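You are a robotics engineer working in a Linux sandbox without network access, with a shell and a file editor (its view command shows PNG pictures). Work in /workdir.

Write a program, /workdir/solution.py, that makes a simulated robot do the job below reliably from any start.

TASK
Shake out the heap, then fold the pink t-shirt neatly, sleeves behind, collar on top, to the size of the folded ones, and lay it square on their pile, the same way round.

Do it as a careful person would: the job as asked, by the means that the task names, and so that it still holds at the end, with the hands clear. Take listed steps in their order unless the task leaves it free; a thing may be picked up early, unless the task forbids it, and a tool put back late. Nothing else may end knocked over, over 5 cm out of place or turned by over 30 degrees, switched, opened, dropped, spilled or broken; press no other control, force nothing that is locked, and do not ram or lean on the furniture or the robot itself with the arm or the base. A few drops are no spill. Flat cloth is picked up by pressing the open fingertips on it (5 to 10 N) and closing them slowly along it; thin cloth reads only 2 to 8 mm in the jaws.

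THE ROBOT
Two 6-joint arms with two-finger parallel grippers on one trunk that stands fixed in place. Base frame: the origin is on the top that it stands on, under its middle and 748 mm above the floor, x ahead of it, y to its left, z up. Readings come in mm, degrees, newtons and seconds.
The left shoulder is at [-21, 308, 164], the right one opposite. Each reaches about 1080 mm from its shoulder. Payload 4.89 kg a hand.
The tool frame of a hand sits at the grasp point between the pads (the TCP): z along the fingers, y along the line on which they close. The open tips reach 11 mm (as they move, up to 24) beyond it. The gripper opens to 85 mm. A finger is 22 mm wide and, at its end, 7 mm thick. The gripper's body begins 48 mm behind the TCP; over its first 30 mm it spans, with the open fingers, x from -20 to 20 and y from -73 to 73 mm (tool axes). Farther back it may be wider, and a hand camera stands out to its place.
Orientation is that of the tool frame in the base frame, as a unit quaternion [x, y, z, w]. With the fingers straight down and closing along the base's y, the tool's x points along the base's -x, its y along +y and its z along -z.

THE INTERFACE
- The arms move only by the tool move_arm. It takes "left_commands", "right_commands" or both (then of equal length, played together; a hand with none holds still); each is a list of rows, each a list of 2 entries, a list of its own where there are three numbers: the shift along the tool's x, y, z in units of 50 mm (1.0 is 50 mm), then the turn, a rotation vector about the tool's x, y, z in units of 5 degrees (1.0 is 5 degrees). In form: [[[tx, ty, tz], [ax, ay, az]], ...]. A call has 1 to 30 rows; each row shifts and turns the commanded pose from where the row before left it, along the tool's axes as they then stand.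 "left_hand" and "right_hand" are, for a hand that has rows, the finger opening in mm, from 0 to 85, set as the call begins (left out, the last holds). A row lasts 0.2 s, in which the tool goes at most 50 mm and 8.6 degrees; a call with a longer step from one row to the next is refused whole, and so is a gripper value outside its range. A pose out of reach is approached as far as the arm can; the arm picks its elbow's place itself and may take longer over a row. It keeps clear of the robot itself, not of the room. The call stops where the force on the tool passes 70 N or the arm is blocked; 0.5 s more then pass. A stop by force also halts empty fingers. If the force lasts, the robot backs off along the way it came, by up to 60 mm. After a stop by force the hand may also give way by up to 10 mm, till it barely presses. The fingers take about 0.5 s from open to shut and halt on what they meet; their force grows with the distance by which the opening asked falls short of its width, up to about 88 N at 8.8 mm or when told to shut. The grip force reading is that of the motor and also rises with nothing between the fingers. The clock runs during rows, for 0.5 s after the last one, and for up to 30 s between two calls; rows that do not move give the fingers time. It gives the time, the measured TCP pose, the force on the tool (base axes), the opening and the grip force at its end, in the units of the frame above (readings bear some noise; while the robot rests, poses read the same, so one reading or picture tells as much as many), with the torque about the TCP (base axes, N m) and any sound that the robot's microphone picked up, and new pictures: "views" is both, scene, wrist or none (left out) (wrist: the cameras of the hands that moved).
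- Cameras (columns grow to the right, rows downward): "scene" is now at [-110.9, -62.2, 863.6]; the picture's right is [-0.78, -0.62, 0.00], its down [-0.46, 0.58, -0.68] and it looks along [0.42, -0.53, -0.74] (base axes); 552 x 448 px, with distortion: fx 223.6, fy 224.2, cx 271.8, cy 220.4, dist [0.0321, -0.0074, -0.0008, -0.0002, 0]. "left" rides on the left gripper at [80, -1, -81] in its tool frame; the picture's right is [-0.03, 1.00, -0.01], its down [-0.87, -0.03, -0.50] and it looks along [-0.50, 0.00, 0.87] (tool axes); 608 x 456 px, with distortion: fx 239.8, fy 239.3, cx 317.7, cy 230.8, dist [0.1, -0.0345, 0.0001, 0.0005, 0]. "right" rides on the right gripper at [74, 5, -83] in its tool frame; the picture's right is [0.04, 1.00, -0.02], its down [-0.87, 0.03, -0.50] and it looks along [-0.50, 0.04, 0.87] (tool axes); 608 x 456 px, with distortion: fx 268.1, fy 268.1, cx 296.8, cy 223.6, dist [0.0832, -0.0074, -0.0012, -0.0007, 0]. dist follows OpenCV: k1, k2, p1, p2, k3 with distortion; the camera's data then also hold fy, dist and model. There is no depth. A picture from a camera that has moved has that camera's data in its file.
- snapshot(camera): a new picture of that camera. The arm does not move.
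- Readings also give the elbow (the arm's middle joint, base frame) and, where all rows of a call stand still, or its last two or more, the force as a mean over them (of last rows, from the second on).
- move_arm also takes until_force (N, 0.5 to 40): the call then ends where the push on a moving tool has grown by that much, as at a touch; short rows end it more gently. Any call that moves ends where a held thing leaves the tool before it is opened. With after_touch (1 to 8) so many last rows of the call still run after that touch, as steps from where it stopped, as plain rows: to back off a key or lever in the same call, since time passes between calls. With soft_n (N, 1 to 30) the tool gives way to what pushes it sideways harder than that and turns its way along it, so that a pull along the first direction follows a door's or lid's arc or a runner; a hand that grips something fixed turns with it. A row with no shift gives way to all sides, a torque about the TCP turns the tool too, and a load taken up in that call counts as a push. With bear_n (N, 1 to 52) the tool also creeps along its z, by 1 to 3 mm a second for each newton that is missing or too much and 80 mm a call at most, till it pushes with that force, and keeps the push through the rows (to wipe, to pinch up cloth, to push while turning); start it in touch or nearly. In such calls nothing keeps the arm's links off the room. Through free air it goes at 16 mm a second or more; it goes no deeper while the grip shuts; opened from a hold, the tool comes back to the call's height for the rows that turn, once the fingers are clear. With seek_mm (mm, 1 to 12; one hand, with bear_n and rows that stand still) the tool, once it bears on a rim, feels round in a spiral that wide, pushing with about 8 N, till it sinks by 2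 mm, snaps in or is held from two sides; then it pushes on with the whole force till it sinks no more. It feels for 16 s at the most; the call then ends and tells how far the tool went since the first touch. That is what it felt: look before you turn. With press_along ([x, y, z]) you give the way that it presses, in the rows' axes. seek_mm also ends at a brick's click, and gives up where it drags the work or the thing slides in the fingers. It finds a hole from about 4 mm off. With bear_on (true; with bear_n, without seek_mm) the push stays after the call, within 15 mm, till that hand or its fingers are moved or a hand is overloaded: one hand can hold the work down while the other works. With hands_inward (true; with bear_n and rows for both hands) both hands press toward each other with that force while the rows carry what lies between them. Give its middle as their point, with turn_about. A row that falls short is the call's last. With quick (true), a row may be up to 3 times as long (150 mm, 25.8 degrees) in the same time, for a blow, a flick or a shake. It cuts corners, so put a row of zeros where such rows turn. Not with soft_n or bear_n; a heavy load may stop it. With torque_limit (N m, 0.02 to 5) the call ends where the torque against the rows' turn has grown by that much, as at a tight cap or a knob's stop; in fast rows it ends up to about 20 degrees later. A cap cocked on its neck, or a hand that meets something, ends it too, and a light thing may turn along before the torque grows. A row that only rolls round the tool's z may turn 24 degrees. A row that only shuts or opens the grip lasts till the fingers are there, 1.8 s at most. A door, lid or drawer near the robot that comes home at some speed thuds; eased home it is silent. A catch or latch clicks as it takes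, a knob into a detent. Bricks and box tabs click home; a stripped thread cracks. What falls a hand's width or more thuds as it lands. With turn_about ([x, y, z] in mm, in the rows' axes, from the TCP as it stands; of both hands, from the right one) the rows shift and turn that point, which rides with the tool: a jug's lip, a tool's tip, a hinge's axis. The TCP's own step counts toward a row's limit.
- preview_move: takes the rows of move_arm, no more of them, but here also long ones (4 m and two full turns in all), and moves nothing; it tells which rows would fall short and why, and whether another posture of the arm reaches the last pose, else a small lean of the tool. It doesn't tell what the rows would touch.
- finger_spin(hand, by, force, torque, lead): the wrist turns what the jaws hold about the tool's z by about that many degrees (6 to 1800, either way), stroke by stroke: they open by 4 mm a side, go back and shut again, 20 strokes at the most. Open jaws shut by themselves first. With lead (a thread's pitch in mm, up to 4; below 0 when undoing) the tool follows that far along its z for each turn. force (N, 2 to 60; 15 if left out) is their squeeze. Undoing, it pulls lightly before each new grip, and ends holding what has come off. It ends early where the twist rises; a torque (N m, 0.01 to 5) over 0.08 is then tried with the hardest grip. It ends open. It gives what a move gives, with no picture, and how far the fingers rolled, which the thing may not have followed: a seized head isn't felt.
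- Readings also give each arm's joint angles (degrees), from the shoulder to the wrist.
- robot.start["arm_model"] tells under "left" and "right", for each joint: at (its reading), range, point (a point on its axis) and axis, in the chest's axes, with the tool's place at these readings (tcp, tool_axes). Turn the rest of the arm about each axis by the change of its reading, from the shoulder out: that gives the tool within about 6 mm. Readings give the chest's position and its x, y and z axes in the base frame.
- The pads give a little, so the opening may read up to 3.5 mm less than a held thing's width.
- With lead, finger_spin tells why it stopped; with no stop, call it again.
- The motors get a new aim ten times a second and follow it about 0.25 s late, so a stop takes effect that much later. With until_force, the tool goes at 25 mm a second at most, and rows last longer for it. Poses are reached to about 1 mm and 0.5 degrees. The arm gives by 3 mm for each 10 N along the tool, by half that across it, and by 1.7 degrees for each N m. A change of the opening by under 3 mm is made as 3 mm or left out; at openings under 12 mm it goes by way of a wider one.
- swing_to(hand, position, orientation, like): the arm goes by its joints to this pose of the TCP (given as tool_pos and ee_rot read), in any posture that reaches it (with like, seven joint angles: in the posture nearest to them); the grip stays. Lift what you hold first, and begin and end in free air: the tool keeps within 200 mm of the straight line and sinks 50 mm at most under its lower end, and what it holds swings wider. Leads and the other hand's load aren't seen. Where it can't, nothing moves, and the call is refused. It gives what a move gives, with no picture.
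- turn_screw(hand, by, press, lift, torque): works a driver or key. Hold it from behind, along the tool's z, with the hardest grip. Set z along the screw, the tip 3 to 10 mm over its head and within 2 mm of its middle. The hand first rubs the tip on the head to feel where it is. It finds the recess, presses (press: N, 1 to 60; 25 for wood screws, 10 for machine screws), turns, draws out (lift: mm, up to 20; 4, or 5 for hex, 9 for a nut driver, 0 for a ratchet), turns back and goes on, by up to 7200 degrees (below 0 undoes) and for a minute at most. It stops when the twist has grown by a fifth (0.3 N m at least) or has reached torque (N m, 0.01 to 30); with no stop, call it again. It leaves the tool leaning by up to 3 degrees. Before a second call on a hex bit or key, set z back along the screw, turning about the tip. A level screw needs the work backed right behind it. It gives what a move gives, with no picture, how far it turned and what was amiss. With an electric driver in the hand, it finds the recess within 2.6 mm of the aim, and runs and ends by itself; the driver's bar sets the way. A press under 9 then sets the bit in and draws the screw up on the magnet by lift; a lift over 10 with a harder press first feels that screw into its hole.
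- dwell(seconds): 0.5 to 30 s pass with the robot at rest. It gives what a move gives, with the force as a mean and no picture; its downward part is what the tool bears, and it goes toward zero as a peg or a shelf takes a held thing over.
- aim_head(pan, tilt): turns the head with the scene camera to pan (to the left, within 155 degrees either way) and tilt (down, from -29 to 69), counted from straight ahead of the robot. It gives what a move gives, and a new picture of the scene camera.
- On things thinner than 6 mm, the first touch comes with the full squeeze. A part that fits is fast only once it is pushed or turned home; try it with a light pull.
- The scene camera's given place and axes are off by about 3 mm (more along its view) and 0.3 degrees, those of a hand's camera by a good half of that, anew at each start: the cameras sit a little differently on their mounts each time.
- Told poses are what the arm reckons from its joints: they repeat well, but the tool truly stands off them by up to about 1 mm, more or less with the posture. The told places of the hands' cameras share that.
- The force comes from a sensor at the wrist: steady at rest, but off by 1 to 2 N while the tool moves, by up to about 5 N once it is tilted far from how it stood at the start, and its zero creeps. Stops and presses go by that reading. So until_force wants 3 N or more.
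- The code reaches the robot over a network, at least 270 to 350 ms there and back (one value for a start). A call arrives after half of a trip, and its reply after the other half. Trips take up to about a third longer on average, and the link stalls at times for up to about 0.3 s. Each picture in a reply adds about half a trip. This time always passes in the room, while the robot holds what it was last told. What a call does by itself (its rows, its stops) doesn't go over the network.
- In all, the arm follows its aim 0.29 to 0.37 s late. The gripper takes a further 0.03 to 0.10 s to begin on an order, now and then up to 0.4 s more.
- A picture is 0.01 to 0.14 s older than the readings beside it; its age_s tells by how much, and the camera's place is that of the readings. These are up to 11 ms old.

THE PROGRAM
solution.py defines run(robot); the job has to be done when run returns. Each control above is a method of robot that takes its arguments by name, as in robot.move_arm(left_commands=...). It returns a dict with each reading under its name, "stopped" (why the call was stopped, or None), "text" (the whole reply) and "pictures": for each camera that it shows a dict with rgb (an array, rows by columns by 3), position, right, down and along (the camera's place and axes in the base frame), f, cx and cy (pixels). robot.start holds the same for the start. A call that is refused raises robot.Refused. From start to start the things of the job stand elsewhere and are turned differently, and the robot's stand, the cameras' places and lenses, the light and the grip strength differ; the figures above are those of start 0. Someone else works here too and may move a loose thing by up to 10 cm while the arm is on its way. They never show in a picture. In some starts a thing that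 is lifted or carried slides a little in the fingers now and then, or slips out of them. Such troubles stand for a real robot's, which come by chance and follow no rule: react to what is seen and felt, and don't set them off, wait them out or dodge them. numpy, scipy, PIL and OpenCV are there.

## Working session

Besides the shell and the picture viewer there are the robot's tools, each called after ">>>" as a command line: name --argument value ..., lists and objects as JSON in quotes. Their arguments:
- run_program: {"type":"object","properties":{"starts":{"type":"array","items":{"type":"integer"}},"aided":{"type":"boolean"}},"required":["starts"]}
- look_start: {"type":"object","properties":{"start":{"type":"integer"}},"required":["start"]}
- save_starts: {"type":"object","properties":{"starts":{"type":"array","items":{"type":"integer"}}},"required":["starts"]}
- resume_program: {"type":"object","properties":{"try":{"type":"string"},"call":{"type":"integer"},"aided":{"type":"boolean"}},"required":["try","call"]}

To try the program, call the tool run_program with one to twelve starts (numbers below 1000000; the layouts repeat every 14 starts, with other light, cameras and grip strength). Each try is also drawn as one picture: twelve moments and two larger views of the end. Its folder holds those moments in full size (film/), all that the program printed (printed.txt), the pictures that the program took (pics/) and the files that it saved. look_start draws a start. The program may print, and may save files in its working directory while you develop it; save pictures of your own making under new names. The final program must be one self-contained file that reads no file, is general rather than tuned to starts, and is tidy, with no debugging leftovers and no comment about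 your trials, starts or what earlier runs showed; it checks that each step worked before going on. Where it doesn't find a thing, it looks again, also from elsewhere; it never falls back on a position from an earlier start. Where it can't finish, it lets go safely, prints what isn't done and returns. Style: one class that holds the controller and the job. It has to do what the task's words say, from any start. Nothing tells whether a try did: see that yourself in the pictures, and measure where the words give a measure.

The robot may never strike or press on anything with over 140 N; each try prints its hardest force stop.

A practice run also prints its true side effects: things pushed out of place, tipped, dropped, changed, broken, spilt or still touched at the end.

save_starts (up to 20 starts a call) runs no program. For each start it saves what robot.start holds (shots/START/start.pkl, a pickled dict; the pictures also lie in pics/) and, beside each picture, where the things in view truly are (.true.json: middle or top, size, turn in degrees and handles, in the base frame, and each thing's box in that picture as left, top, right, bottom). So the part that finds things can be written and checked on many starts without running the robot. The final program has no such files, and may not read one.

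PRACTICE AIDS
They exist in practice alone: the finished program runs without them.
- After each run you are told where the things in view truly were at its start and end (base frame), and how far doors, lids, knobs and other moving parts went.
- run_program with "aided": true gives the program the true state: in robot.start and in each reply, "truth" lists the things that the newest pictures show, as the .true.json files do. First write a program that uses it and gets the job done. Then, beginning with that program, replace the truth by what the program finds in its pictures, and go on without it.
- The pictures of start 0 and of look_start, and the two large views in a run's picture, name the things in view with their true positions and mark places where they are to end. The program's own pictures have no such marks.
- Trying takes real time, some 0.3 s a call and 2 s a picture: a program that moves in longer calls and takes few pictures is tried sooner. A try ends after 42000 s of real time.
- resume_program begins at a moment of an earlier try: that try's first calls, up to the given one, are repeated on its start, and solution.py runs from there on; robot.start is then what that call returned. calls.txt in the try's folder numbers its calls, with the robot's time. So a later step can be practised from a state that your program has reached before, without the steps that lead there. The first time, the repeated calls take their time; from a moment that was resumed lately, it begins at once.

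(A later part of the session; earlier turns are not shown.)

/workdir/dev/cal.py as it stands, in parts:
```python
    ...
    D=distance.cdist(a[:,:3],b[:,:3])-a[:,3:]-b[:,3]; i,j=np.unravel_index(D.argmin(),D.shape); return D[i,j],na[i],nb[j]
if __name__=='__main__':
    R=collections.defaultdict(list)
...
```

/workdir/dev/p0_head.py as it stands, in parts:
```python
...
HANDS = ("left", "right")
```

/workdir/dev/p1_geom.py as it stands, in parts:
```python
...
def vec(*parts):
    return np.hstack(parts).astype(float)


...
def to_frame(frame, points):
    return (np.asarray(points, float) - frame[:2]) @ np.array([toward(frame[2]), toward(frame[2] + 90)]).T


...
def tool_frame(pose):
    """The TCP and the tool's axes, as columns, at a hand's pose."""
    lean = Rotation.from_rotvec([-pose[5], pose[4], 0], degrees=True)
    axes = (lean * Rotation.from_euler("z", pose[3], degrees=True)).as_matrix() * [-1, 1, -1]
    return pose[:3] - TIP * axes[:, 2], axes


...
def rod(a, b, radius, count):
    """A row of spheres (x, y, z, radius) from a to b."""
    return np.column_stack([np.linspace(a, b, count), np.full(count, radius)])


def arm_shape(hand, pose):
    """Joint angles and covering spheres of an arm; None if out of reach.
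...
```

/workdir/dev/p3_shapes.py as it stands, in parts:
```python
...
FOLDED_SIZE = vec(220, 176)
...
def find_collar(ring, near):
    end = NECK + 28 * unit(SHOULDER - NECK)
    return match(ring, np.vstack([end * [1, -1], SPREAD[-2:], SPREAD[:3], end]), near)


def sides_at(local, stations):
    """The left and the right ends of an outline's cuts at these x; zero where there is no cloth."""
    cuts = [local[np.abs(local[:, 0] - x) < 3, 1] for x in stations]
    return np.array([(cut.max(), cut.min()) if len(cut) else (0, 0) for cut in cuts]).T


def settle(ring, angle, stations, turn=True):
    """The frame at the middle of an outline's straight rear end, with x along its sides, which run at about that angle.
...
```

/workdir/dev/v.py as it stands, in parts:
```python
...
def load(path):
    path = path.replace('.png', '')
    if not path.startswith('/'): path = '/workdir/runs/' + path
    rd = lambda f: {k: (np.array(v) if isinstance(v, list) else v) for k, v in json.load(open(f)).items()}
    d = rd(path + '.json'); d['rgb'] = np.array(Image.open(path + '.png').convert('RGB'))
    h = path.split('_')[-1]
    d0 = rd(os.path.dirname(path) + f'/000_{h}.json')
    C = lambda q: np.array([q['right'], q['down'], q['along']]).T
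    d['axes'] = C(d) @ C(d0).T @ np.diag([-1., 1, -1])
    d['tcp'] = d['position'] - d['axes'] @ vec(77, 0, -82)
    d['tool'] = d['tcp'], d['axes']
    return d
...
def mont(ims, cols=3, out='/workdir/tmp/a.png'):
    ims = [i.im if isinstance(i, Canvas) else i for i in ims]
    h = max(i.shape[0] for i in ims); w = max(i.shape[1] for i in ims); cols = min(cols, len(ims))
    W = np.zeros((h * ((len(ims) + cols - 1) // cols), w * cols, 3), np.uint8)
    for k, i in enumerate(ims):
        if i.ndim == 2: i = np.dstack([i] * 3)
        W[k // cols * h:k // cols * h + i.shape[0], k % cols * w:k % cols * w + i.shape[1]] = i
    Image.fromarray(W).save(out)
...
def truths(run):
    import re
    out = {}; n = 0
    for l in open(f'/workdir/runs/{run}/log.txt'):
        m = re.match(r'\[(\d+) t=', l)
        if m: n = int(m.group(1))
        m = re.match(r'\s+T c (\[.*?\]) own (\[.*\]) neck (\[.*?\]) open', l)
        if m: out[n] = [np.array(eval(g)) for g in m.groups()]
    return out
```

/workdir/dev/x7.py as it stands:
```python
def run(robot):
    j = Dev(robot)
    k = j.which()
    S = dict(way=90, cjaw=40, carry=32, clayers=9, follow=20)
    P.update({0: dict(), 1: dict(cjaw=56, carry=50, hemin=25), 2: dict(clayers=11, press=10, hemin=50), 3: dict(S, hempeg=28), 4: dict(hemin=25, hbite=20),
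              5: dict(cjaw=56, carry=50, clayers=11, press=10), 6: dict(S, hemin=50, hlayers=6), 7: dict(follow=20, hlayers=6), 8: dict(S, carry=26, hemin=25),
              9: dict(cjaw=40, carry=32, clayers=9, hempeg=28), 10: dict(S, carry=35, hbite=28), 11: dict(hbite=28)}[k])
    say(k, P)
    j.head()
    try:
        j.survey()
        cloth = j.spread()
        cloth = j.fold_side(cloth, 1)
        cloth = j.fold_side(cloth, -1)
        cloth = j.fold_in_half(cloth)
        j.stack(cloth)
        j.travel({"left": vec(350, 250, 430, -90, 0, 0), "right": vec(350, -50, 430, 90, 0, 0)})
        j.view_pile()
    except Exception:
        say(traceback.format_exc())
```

```bash
cd /workdir/dev; cat > cal2.py <<'E'
from cal import *
def pts(h,p):
    j,i,o=arm_shape(h,p); tcp,ax=tool_frame(p)
    foot=i[2,:3]; inw=(i[5,:3]-foot)/150
    return dict(foot=foot,inw=inw,el=o[0,:3],kn=o[7,:3],tcp=tcp,x=ax[:,0],y=ax[:,1],z=ax[:,2])
D=[(p,1,why,h) for k,h,why,p in B if 'meet' in why and all(arm_shape(g,q) for g,q in p.items())]
D+=[({g:q[n] for g,q in tr.items()},0,'','') for k,tr,n in OK if n==29]
A={g:{k:np.array([pts(g,d[0].get(g,vec(350,-400,300,90,0,0)))[k] for d in D]) for k in ('foot','inw','el','kn','tcp','x','y','z')} for g in HANDS}
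isb=np.array([d[1] for d in D],bool); body=np.array(['body' in d[2] for d in D]); lh=np.array([d[3]=='left' for d in D])
def R(a,b,r,n): return np.concatenate([np.linspace(a,b,n,axis=1),np.full((len(a),n,1),r)],2)
p0=dict(ft=0,fr=75,s0=0,s1=150,sr=75,uo=138,ur=60,e0=0,e1=150,er=80,for_=45,w0=-15,w1=134,wr=50,b0=257,b1=90,br=43,t0=25,t1=0,tr=35,lz=68,ly=42,lr=35,mx=-130,my=0,mr=60,tx=0,tz=150,trr=45)
up=vec(0,0,1)
def S(q,a):
    i=np.concatenate([R(a['foot']-130*up,a['foot']+q['ft']*up,q['fr'],4),R(a['foot']+q['s0']*a['inw'],a['foot']+q['s1']*a['inw'],q['sr'],4),R(a['foot']+q['uo']*a['inw'],a['el']+q['uo']*a['inw'],q['ur'],9),R(a['el']+q['e0']*a['inw'],a['el']+q['e1']*a['inw'],q['er'],3)],1)
    o=np.concatenate([R(a['el'],a['kn'],q['for_'],8),R(a['kn']+q['w0']*a['inw'],a['kn']+q['w1']*a['inw'],q['wr'],3),R(a['tcp']-q['b0']*a['z'],a['tcp']-q['b1']*a['z'],q['br'],5),R(a['tcp']-q['t0']*a['z'],a['tcp']-q['t1']*a['z'],q['tr'],2),R(a['tcp']-q['lz']*a['z']-q['ly']*a['y'],a['tcp']-q['lz']*a['z']+q['ly']*a['y'],q['lr'],3)],1)
    return i,o
def G(a,b): return (np.linalg.norm(a[:,:,None,:3]-b[:,None,:,:3],axis=3)-a[:,:,None,3]-b[:,None,:,3]).min((1,2))
def clear(x):
    q=dict(zip(p0,x)); (li,lo),(ri,ro)=S(q,A['left']),S(q,A['right'])
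    T=np.vstack([rod(vec(q['mx'],q['my'],200),vec(q['mx'],q['my'],800),q['mr'],14),rod(vec(q['tx'],0,40),vec(q['tx'],0,q['tz']),q['trr'],3)])[None]
    L,Rr=np.concatenate([li,lo],1),np.concatenate([ri,ro],1)
    return np.minimum(G(lo[:,8:],li[:,:-3]),G(L,T)),np.minimum(G(ro[:,8:],ri[:,:-3]),G(Rr,T)),G(L,Rr)
def res(x):
    l,r,o=clear(x); m=np.minimum(np.minimum(l,r),o)
    return np.hstack([np.where(isb,np.where(body,np.where(lh,l,r),o),np.minimum(m,0)),0.15*(x-list(p0.values()))])
s=optimize.least_squares(res,np.array(list(p0.values()),float),loss='soft_l1',f_scale=6,max_nfev=25,diff_step=None)
print({k:round(v) for k,v in zip(p0,s.x)})
r=res(s.x)[:len(D)]
for n,m in (('lbody',isb&body&lh),('rbody',isb&body&~lh),('other',isb&~body),('ok',~isb)): print(n,np.percentile(r[m],[0,5,25,50,75,95,100]).round())
E
time python3 cal2.py
```

```text
{'ft': 0, 'fr': 76, 's0': -10, 's1': 141, 'sr': 123, 'uo': 165, 'ur': 40, 'e0': 0, 'e1': 151, 'er': 110, 'for_': 78, 'w0': -135, 'w1': 131, 'wr': 28, 'b0': 305, 'b1': 87, 'br': 26, 't0': 25, 't1': -2, 'tr': -15, 'lz': 96, 'ly': 0, 'lr': 33, 'mx': -5, 'my': -11, 'mr': 3, 'tx': -16, 'tz': 181, 'trr': 56}
lbody [-22. -13.  -4.   0.   6.  14.  22.]
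rbody [-33. -16.  -9.   0.  10.  23.  35.]
other [-27. -12.   1.  15.  25.  39.  53.]
ok [-52. -28.  -3.   0.   0.   0.   0.]
real	1m10.549s
user	1m5.381s
sys	0m7.157s
```

```bash
cd /workdir/dev; cat > wp.py <<'E'
"""wrist pictures by call number"""
from v import *
import re
def pics_at(run,n):
    L=open(f'/workdir/runs/{run}/log.txt').read().split('\n')
    i=[j for j,l in enumerate(L) if l.startswith(f'[{n} t=')][0]
    out=[]
    for h in (re.search(r'(left|right) (\[.*?\]) F .* gap ([\d.]+)',x) for x in L[i+1:i+3]):
        if not h: continue
        p=np.array(eval(h.group(2)),float); tcp,ax=tool_frame(p); c=tcp+ax@vec(77,0,-82)
        fs=sorted(glob.glob(f'/workdir/runs/{run}/pics/*_{h.group(1)}.json'))
        f=min(fs[::-1],key=lambda f:np.linalg.norm(np.array(json.load(open(f))['position'])-c))
        d=load(f[:-5]); d['tool']=tcp,ax; d['pose']=p; d['gap']=float(h.group(3)); out.append(d)
    return out
if __name__=='__main__':
    ims=[]; s=float(os.environ.get('S',0.55))
    for a in sys.argv[1:]:
        r,n=a.split(':')
        for d in pics_at(r,int(n)):
            im=cv2.resize(d['rgb'],None,fx=s,fy=s,interpolation=cv2.INTER_AREA); cv2.putText(im,a,(3,12),0,.4,(0,255,0)); ims.append(im)
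    mont(ims,int(os.environ.get('COLS',4)))
E
python3 wp.py 014_start1:84 014_start1:86 014_start4:82 014_start4:84 014_start6:81 014_start6:83 014_start0:78 014_start0:80 014_start4:85 014_start0:81; for k in 0 3 4; do tail -1 ../runs/014_start$k/log.txt; done;  grep "plan" ../runs/014_start4/log.txt | tail -1
```

```text
      T c [111, 189, 43] own [[213, 196, 47], [201, 130, 43], [126, 181, 40], [69, 223, 46]] neck [210, 181, 47] open 0.25 top 67.0
      T c [188, 162, 48] own [[278, 149, 37], [222, 95, 35], [151, 145, 50], [194, 214, 41]] neck [270, 123, 35] open 0.24 top 80.0
      T c [116, 225, 51] own [[216, 238, 51], [206, 166, 48], [114, 236, 54], [90, 230, 44]] neck [214, 205, 53] open 0.26 top 79.0
NOTE 75 plan {'cost': 225.53}
```

View /workdir/tmp/a.png

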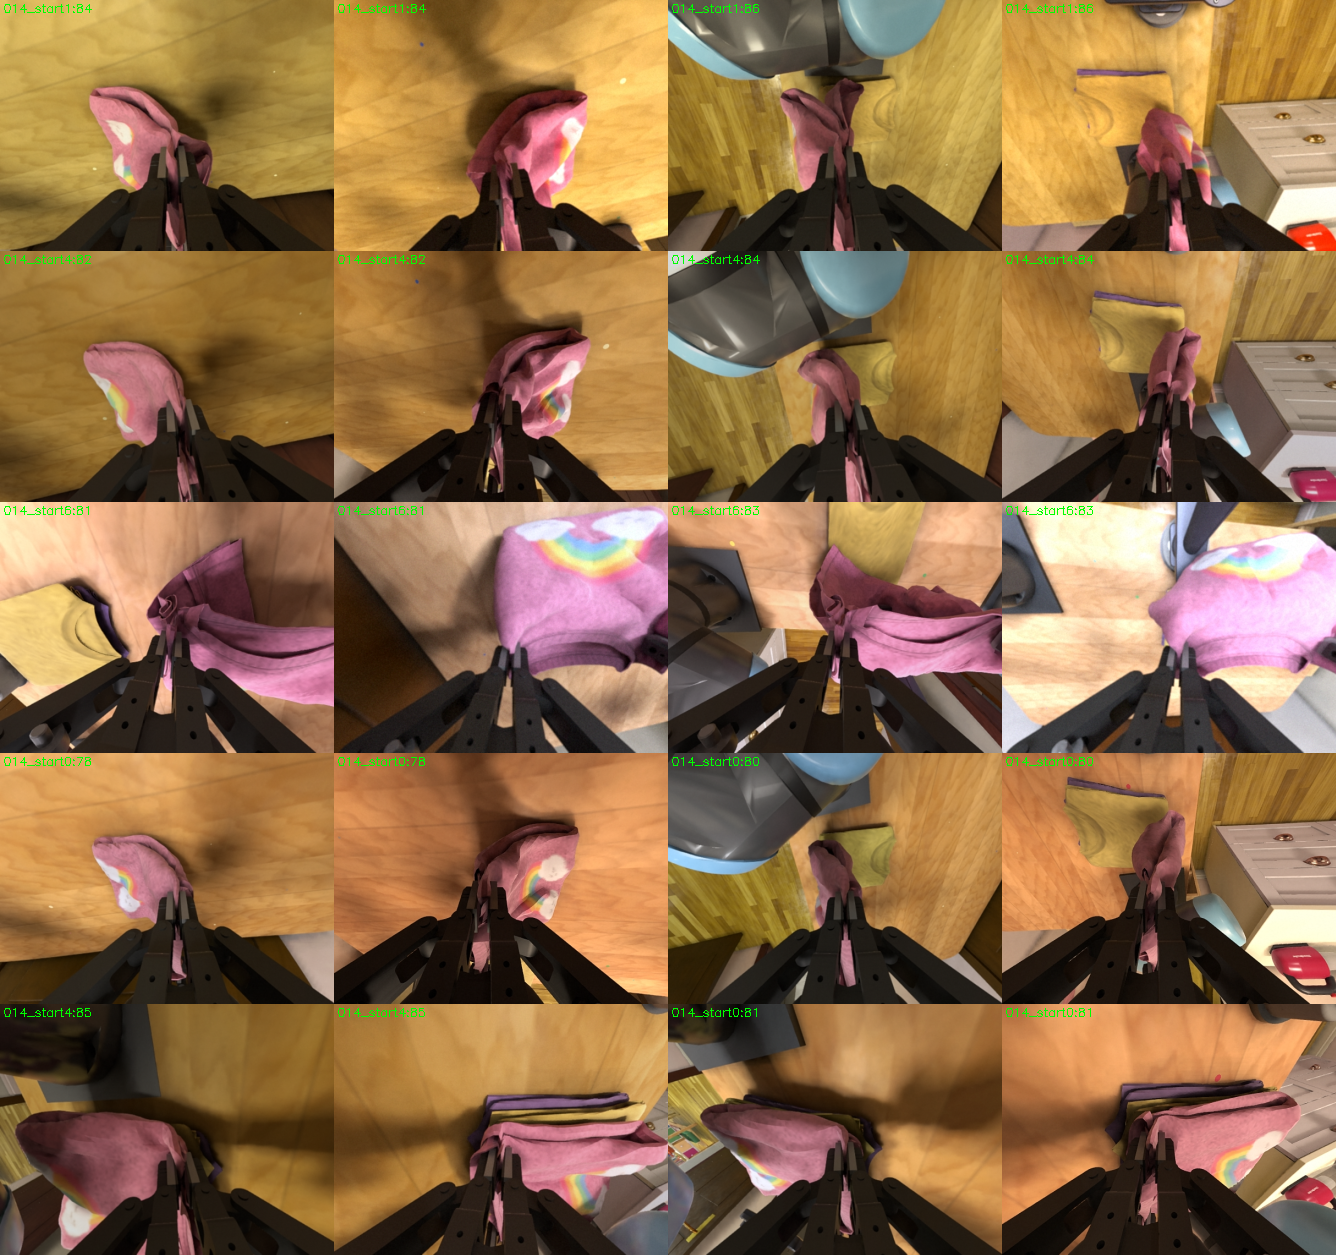

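```bash
cd /workdir/dev; python3 - <<'E'
from v import *
for k in (0,4,3):
    d=pickle.load(open(sorted(glob.glob(f'/workdir/runs/014_start{k}/n*view.pkl'))[-1],'rb')); p=d['state']['pile']
    print(k,p['frame'],p['size']*FOLDED_SIZE,round(p['z']-d['state']['floor']),'floor',round(d['state']['floor']))
    for t in d['truth']:
        if k==0: print('  ',{a:b for a,b in t.items() if 'corners' not in a})
        print('  ',t['name'],{a:np.column_stack([to_frame(p['frame'],np.array(b)[:,:2]),np.array(b)[:,2]]).round().astype(int).tolist() for a,b in t.items() if a=='corners'})
E
```

```text
0 [208.6 167.5 -10.1] [213.6 175.7] 28 floor -6
   {'name': 'pink t-shirt', 'centre': [111.0, 189.0, 43.0], 'top_z': 67.0, 'lies_open': 0.25, 'neck': [210.0, 181.0, 47.0]}
   pink t-shirt {'corners': [[-191, 88, 52], [-191, -86, 44], [-2, -88, 53], [-5, 84, 48]]}
   {'name': 'folded yellow t-shirt', 'centre': [103.0, 186.0, 20.0], 'top_z': 31.0}
   folded yellow t-shirt {'corners': [[-221, 69, 23], [-223, -71, 22], [-18, -94, 23], [-18, 91, 6]]}
   {'name': 'folded purple t-shirt', 'centre': [108.0, 179.0, 1.0], 'top_z': 11.0}
   folded purple t-shirt {'corners': [[-212, 68, 4], [-220, -71, 4], [-19, -104, -8], [-8, 81, -8]]}
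4 [207.2 206.   -4.2] [212.1 179.3] 27 floor 2
   pink t-shirt {'corners': [[-181, 104, 51], [-176, -77, 48], [7, -84, 39], [15, 82, 40]]}
   folded yellow t-shirt {'corners': [[-219, 70, 31], [-223, -69, 31], [-18, -95, 31], [-16, 89, 12]]}
   folded purple t-shirt {'corners': [[-210, 70, 13], [-220, -69, 12], [-20, -106, 0], [-6, 80, 12]]}
3 [277.8 110.4 -28.9] [217.7 176.6] 31 floor -5
   pink t-shirt {'corners': [[-177, 102, 40], [-190, -95, 51], [-10, -77, 37], [-6, 76, 50]]}
   folded yellow t-shirt {'corners': [[-220, 69, 25], [-222, -72, 24], [-19, -96, 12], [-16, 90, 9]]}
   folded purple t-shirt {'corners': [[-211, 68, 6], [-219, -71, 6], [-18, -105, 9], [17, 52, 8]]}
```

```bash
cd /workdir/dev; cat > nk.py <<'E'
from v import *
import re
for r in sorted(sum([glob.glob(f'/workdir/runs/{a}') for a in sys.argv[1:]],[])):
    L=open(r+'/log.txt').read(); name=r.split('/')[-1]
    ns=[int(n) for n in re.findall(r"NOTE (\d+) flat",L)[-1:]+re.findall(r"NOTE (\d+) side",L)[-2:]]
    if len(ns)<3: continue
    T=truths(name); ds=[pickle.load(open(f'{r}/n{n:03d}_look.pkl','rb')) for n in ns]; ang=ds[1]['state']['angle']; out=[]
    for n,d in zip(ns,ds):
        ring=d['kw']['cloth']['outline']; f=settle(ring,ang,np.arange(50,200,10),turn=False); loc=to_frame(f,ring); nk=to_frame(f,T[n][2][:2])
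        mis,c=find_collar(ring,vec(T[n][2][:2],ang))
        s=sides_at(loc,[30,200,370])-nk[1]
        out.append(f"nk {nk[0]:.0f},{nk[1]:.0f} col {to_frame(f,c[:2])[1]-nk[1] if c is not None else 99:.0f}/{mis:.1f} L{s[0].round().astype(int)} R{(-s[1]).round().astype(int)}")
    print(name[:3],name[9:],' | '.join(out))
E
python3 nk.py '013*' '014*'
```

```text
013 0 nk 404,1 col 3/1.7 L[163 151 192] R[152 161 206] | nk 414,18 col 3/1.6 L[ 98 104  98] R[134 149 191] | nk 409,-14 col 4/2.0 L[ 95 100  98] R[69 73 69]
013 1 nk 411,2 col 0/2.5 L[160 155 200] R[158 161 202] | nk 416,34 col -0/1.4 L[86 88 85] R[152 158 199] | nk 414,10 col 1/1.5 L[73 83 85] R[100  98  95]
013 10 nk 412,2 col -1/1.2 L[149 145 155] R[150 155 177] | nk 411,26 col -3/1.2 L[ 99 105  88] R[146 156 177] | nk 405,-17 col 2/1.1 L[ 97 105  90] R[67 69 67]
013 11 nk 421,-1 col 1/2.6 L[164 161 204] R[159 161 176] | nk 423,25 col 0/2.1 L[ 97 100 100] R[145 153 174] | nk 418,-12 col -1/2.1 L[ 90 100 100] R[74 71 74]
013 3 nk 417,5 col -4/1.8 L[153 151 179] R[160 162 195] | nk 419,34 col -2/1.6 L[82 88 82] R[151 158 192] | nk 411,3 col -1/1.5 L[77 86 83] R[92 90 83]
013 4 nk 402,0 col 1/4.2 L[159 152 186] R[156 156 183] | nk 407,22 col -1/3.6 L[ 99 101 102] R[143 149 176] | nk 400,-7 col 3/3.7 L[ 90  95 100] R[77 79 70]
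013 6 nk 421,3 col -3/2.3 L[156 154 193] R[158 165 185] | nk 420,37 col -6/1.5 L[84 80 79] R[152 161 184] | nk 420,13 col -3/2.6 L[77 79 80] R[101 105  97]
013 8 nk 419,3 col -3/2.3 L[158 157 192] R[162 166 197] | nk 423,36 col -4/2.1 L[88 85 88] R[153 160 191] | nk 419,10 col -1/2.8 L[78 81 88] R[98 98 95]
013 9 nk 415,1 col -3/2.0 L[154 158 202] R[155 158 194] | nk 419,25 col -4/1.9 L[95 96 95] R[142 149 186] | nk 413,-3 col -2/1.7 L[90 95 96] R[82 90 84]
014 0 nk 413,0 col -1/2.7 L[155 157 192] R[147 159 185] | nk 416,26 col -1/2.6 L[94 95 95] R[136 153 183] | nk 411,4 col -1/2.2 L[77 90 98] R[96 88 86]
014 1 nk 423,3 col -3/0.9 L[157 157 192] R[163 163 190] | nk 423,32 col -2/1.2 L[91 88 91] R[149 158 187] | nk 420,2 col -4/1.0 L[87 88 91] R[94 89 89]
014 2 nk 419,4 col -3/0.7 L[147 147 179] R[157 159 188] | nk 417,29 col -2/0.6 L[92 96 93] R[156 159 188] | nk 413,-13 col -5/1.2 L[ 94 101  97] R[74 75 81]
014 3 nk 414,5 col -4/1.2 L[155 149 171] R[157 159 198] | nk 418,28 col -3/0.9 L[86 93 91] R[141 150 185] | nk 415,-0 col -3/0.7 L[82 93 92] R[86 88 86]
014 4 nk 418,2 col -1/1.3 L[156 156 195] R[158 162 191] | nk 421,35 col -2/1.2 L[82 86 88] R[149 157 189] | nk 418,7 col -0/1.6 L[76 85 89] R[94 97 94]
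014 6 nk 422,5 col -4/2.4 L[149 153 176] R[155 166 195] | nk 421,36 col -2/1.9 L[82 80 81] R[150 162 187] | nk 420,9 col -4/2.2 L[79 81 84] R[98 96 98]
014 7 nk 411,4 col -5/0.9 L[154 153 192] R[163 162 184] | nk 411,32 col 1/1.5 L[87 86 85] R[153 159 184] | nk 406,4 col -4/0.7 L[80 86 88] R[90 92 89]
014 8 nk 424,1 col -1/1.3 L[163 161 194] R[162 165 206] | nk 425,32 col -0/1.6 L[90 91 92] R[155 160 200] | nk 422,-2 col 0/1.2 L[88 92 93] R[86 86 85]
```

```bash
cd /workdir/dev && ls && wc -l p*.py devbase.py x7.py && cat p0_head.py p1_geom.py
```

```text
cal.py
cal2.py
devbase.py
dr.py
dry.py
dry2.py
dry3.py
dryall.sh
dsum.sh
e1.py
e2.py
e3.py
fake.py
fv.py
gl.py
hf.py
lib.py
mk.sh
mont.py
nk.py
off.py
old
old_p5.txt
p0_head.py
p1_geom.py
p2_vision.py
p3_shapes.py
p5_job.py
pc.py
pf.py
ph.py
pz.py
rs.py
sl.py
sm.py
st.py
state.py
t1.py
t2.py
t3.py
t4.py
t5.py
v.py
wp.py
x1.py
x2.py
x3.py
x4.py
x5.py
x6.py
x7.py
x8.py
   15 p0_head.py
  163 p1_geom.py
  133 p2_vision.py
  220 p3_shapes.py
  464 p5_job.py
   21 pc.py
   12 pf.py
   13 ph.py
   24 pz.py
   54 devbase.py
   20 x7.py
 1139 total
"""Shake out a heaped t-shirt, fold it and lay it on the pile of folded ones.

Lengths are in mm and angles in degrees, in the robot's base frame. A hand's pose is
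[x, y, z, yaw, lean_x, lean_y]: the shut fingertips are at x, y, z, point down and are turned
by yaw, and the wrist is then leant toward (lean_x, lean_y) by that vector's length.
"""
import itertools

import cv2
import numpy as np
from scipy import interpolate, ndimage, optimize
from scipy.spatial import distance
from scipy.spatial.transform import Rotation

HANDS = ("left", "right")


# ---------------------------------------------------------------- geometry

def vec(*parts):
    return np.hstack(parts).astype(float)


def unit(v):
    return v / (np.linalg.norm(v, axis=-1, keepdims=True) + 1e-9)


def toward(angle):
    return vec(np.cos(np.radians(angle)), np.sin(np.radians(angle)))


def heading(v):
    return float(np.degrees(np.arctan2(v[1], v[0])))


def wrap(angle):
    return (angle + 180.0) % 360.0 - 180.0


def to_world(frame, points):
    """Plane points given in frame = (x, y, angle), in the base frame."""
    return np.asarray(points, float) @ np.array([toward(frame[2]), toward(frame[2] + 90)]) + frame[:2]


def to_frame(frame, points):
    return (np.asarray(points, float) - frame[:2]) @ np.array([toward(frame[2]), toward(frame[2] + 90)]).T


def resample(polygon, step):
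    """Evenly spaced points round a closed polygon."""
    ring = np.vstack([polygon, polygon[:1]])
    run = vec(0, np.cumsum(np.linalg.norm(np.diff(ring, axis=0), axis=1)))
    at = np.linspace(0, run[-1], max(int(round(run[-1] / step)), 4), endpoint=False)
    return np.column_stack([np.interp(at, run, ring[:, k]) for k in range(2)])


def normals(ring, span=2):
    """Outward normals of an anticlockwise ring of points."""
    tangent = unit(np.roll(ring, -span, 0) - np.roll(ring, span, 0))
    return np.column_stack([tangent[:, 1], -tangent[:, 0]])


# ---------------------------------------------------------------- the arms' shape

ARM_FOOT = {"left": vec(60, 420, 164), "right": vec(60, -420, 164)}
UPPER_ARM, FOREARM, SIDESTEP, WRIST, HAND, TIP = 425.0, 392.0, 134.0, 100.0, 242.0, 23.0
JOINT_LOW, JOINT_HIGH = vec(-60, -60, 16, -55, 20, -169), vec(120, 90, 156, 200, 160, 169)
TRUNK = np.array([[0, 0, 40, 55], [0, 0, 120, 50], [30, 0, 170, 40], [-60, 0, 180, 40]]
                 + [[-130, 0, z, 35] for z in range(200, 800, 50)] + [[-130, 0, 860, 90]], float)


def tool_frame(pose):
    """The TCP and the tool's axes, as columns, at a hand's pose."""
    lean = Rotation.from_rotvec([-pose[5], pose[4], 0], degrees=True)
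    axes = (lean * Rotation.from_euler("z", pose[3], degrees=True)).as_matrix() * [-1, 1, -1]
    return pose[:3] - TIP * axes[:, 2], axes


def rows_along(track):
    """The rows of move_arm that lead from each pose of a track to the next."""
    tools = [tool_frame(pose) for pose in track]
    return [[((q - p) @ a / 50).tolist(), (Rotation.from_matrix(a.T @ b).as_rotvec(degrees=True) / 5).tolist()]
            for (p, a), (q, b) in zip(tools, tools[1:])]


def joined(liftings, layings, count):
    """Join two hands' paths to their next ones by a swing of count poses about their middle; far swings go both ways."""
    liftings, layings = np.array(liftings), np.array(layings)
    before, after = (liftings[0, -1] - liftings[1, -1])[:2] / 2, (layings[0, 0] - layings[1, 0])[:2] / 2
    turn, options = wrap(heading(after) - heading(before)), []
    for swing in (turn, turn - 360 * np.sign(turn))[:1 + (abs(turn) > 110)]:
        layings[..., 3] = liftings[:, -1:, 3] + swing + wrap(layings[..., 3] - liftings[:, -1:, 3] - swing)
        poses = np.linspace(liftings[:, -1], layings[:, 0], count, axis=1)
        polar = np.linspace([np.linalg.norm(before), heading(before)], [np.linalg.norm(after), heading(before) + swing], count)
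        spokes = np.array([radius * toward(angle) for radius, angle in polar])
        poses[..., :2] = poses[..., :2].mean(axis=0) + [spokes, -spokes]
        options.append(np.hstack([liftings[:, :-1], poses, layings[:, 1:]]))
    return options


def rod(a, b, radius, count):
    """A row of spheres (x, y, z, radius) from a to b."""
    return np.column_stack([np.linspace(a, b, count), np.full(count, radius)])


def arm_shape(hand, pose):
    """Joint angles and covering spheres of an arm; None if out of reach.

    The spheres come in two arrays: foot and upper arm, then forearm and hand.
    """
    side = 1.0 if hand == "right" else -1.0
    (tcp, axes), foot, up = tool_frame(pose), ARM_FOOT[hand], vec(0, 0, 1)
    x, y, z = axes.T
    wrist = tcp - HAND * z
    span = np.linalg.norm((wrist - foot)[:2])
    if span <= SIDESTEP:
        return None
    turn = heading(wrist - foot) - side * np.degrees(np.arcsin(SIDESTEP / span))
    out, inward = vec(toward(turn), 0), side * vec(toward(turn + 90), 0)
    link = unit(side * np.cross(z, inward))
    knuckle = wrist - WRIST * link - SIDESTEP * inward
    ahead, above = (knuckle - foot) @ out, (knuckle - foot)[2]
    cosine = (ahead ** 2 + above ** 2 - UPPER_ARM ** 2 - FOREARM ** 2) / (2 * UPPER_ARM * FOREARM)
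    if abs(cosine) >= 1:
        return None
    bend = np.arccos(cosine)
    lift = np.arctan2(ahead, above) - np.arctan2(FOREARM * np.sin(bend), UPPER_ARM + FOREARM * cosine)
    joints = vec(side * turn, np.degrees([
        lift, bend, lift + bend + np.arctan2(link[2], link @ out), np.arccos(z @ inward),
        side * np.arctan2(np.cross(x, link) @ z, -link @ x)]))
    elbow = foot + UPPER_ARM * (np.sin(lift) * out + np.cos(lift) * up)
    inner = np.vstack([rod(foot - 130 * up, foot, 75, 3), rod(foot, foot + 150 * inward, 65, 3),
                       rod(foot + 138 * inward, elbow + 138 * inward, 52, 8),
                       rod(elbow, elbow + 150 * inward, 65, 3)])
    outer = np.vstack([rod(elbow, knuckle, 45, 8), rod(knuckle - 15 * inward, knuckle + SIDESTEP * inward, 48, 3),
                       rod(wrist - 15 * z, tcp - 90 * z, 46, 5), rod(tcp - 25 * z, tcp, 28, 2),
                       rod(tcp - 68 * z - 42 * y, tcp - 68 * z + 42 * y, 26, 3),
                       rod(tcp + 50 * x - 90 * z, tcp + 85 * x - 90 * z, 25, 2)])
    return joints, inner, outer


def gaps(a, b):
    """The least distance of each of the sets of spheres in a from each of those in b."""
    a, b = np.asarray(a), np.asarray(b)
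    p, q = a.reshape(-1, 4), b.reshape(-1, 4)
    apart = distance.cdist(p[:, :3], q[:, :3]) - p[:, 3:] - q[:, 3]
    return apart.reshape(a.shape[:2] + b.shape[:2]).min(axis=(1, 3))


def gap(a, b):
    return gaps([a], [b]).item()


def crowding(apart):
    """The cost of a distance between the two arms."""
    return 10 * np.maximum(32 - apart, 0) + 0.2 * np.maximum(80 - apart, 0)


def cheapest_leans(left, right):
    """Choose among the poses for each step of both arms' paths: (cost, left path, right path).

    A step holds the poses to choose from, the wanted one first, their costs and the arm's spheres.
    """
    def changes(steps, k):
        return 0.4 * distance.cdist(*(poses - poses[0] for poses, _, _ in (steps[k], steps[k - 1])))

    totals = []
    for k, (a, b) in enumerate(zip(left, right)):
        totals.append(a[1][:, None] + b[1] + crowding(gaps(a[2], b[2])))
        if k:
            halfway = (changes(left, k)[:, :, None] + totals[k - 1]).min(axis=1)
            totals[k] += (halfway[:, None] + changes(right, k)).min(axis=2)
    chosen, onward = [], 0
    for k in reversed(range(len(totals))):
        i, j = np.unravel_index(np.argmin(totals[k] + onward), totals[k].shape)
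        chosen.insert(0, (left[k][0][i], right[k][0][j]))
        onward = changes(left, k)[i][:, None] + changes(right, k)[j]
    return totals[-1].min(), *np.swapaxes(chosen, 0, 1)
```

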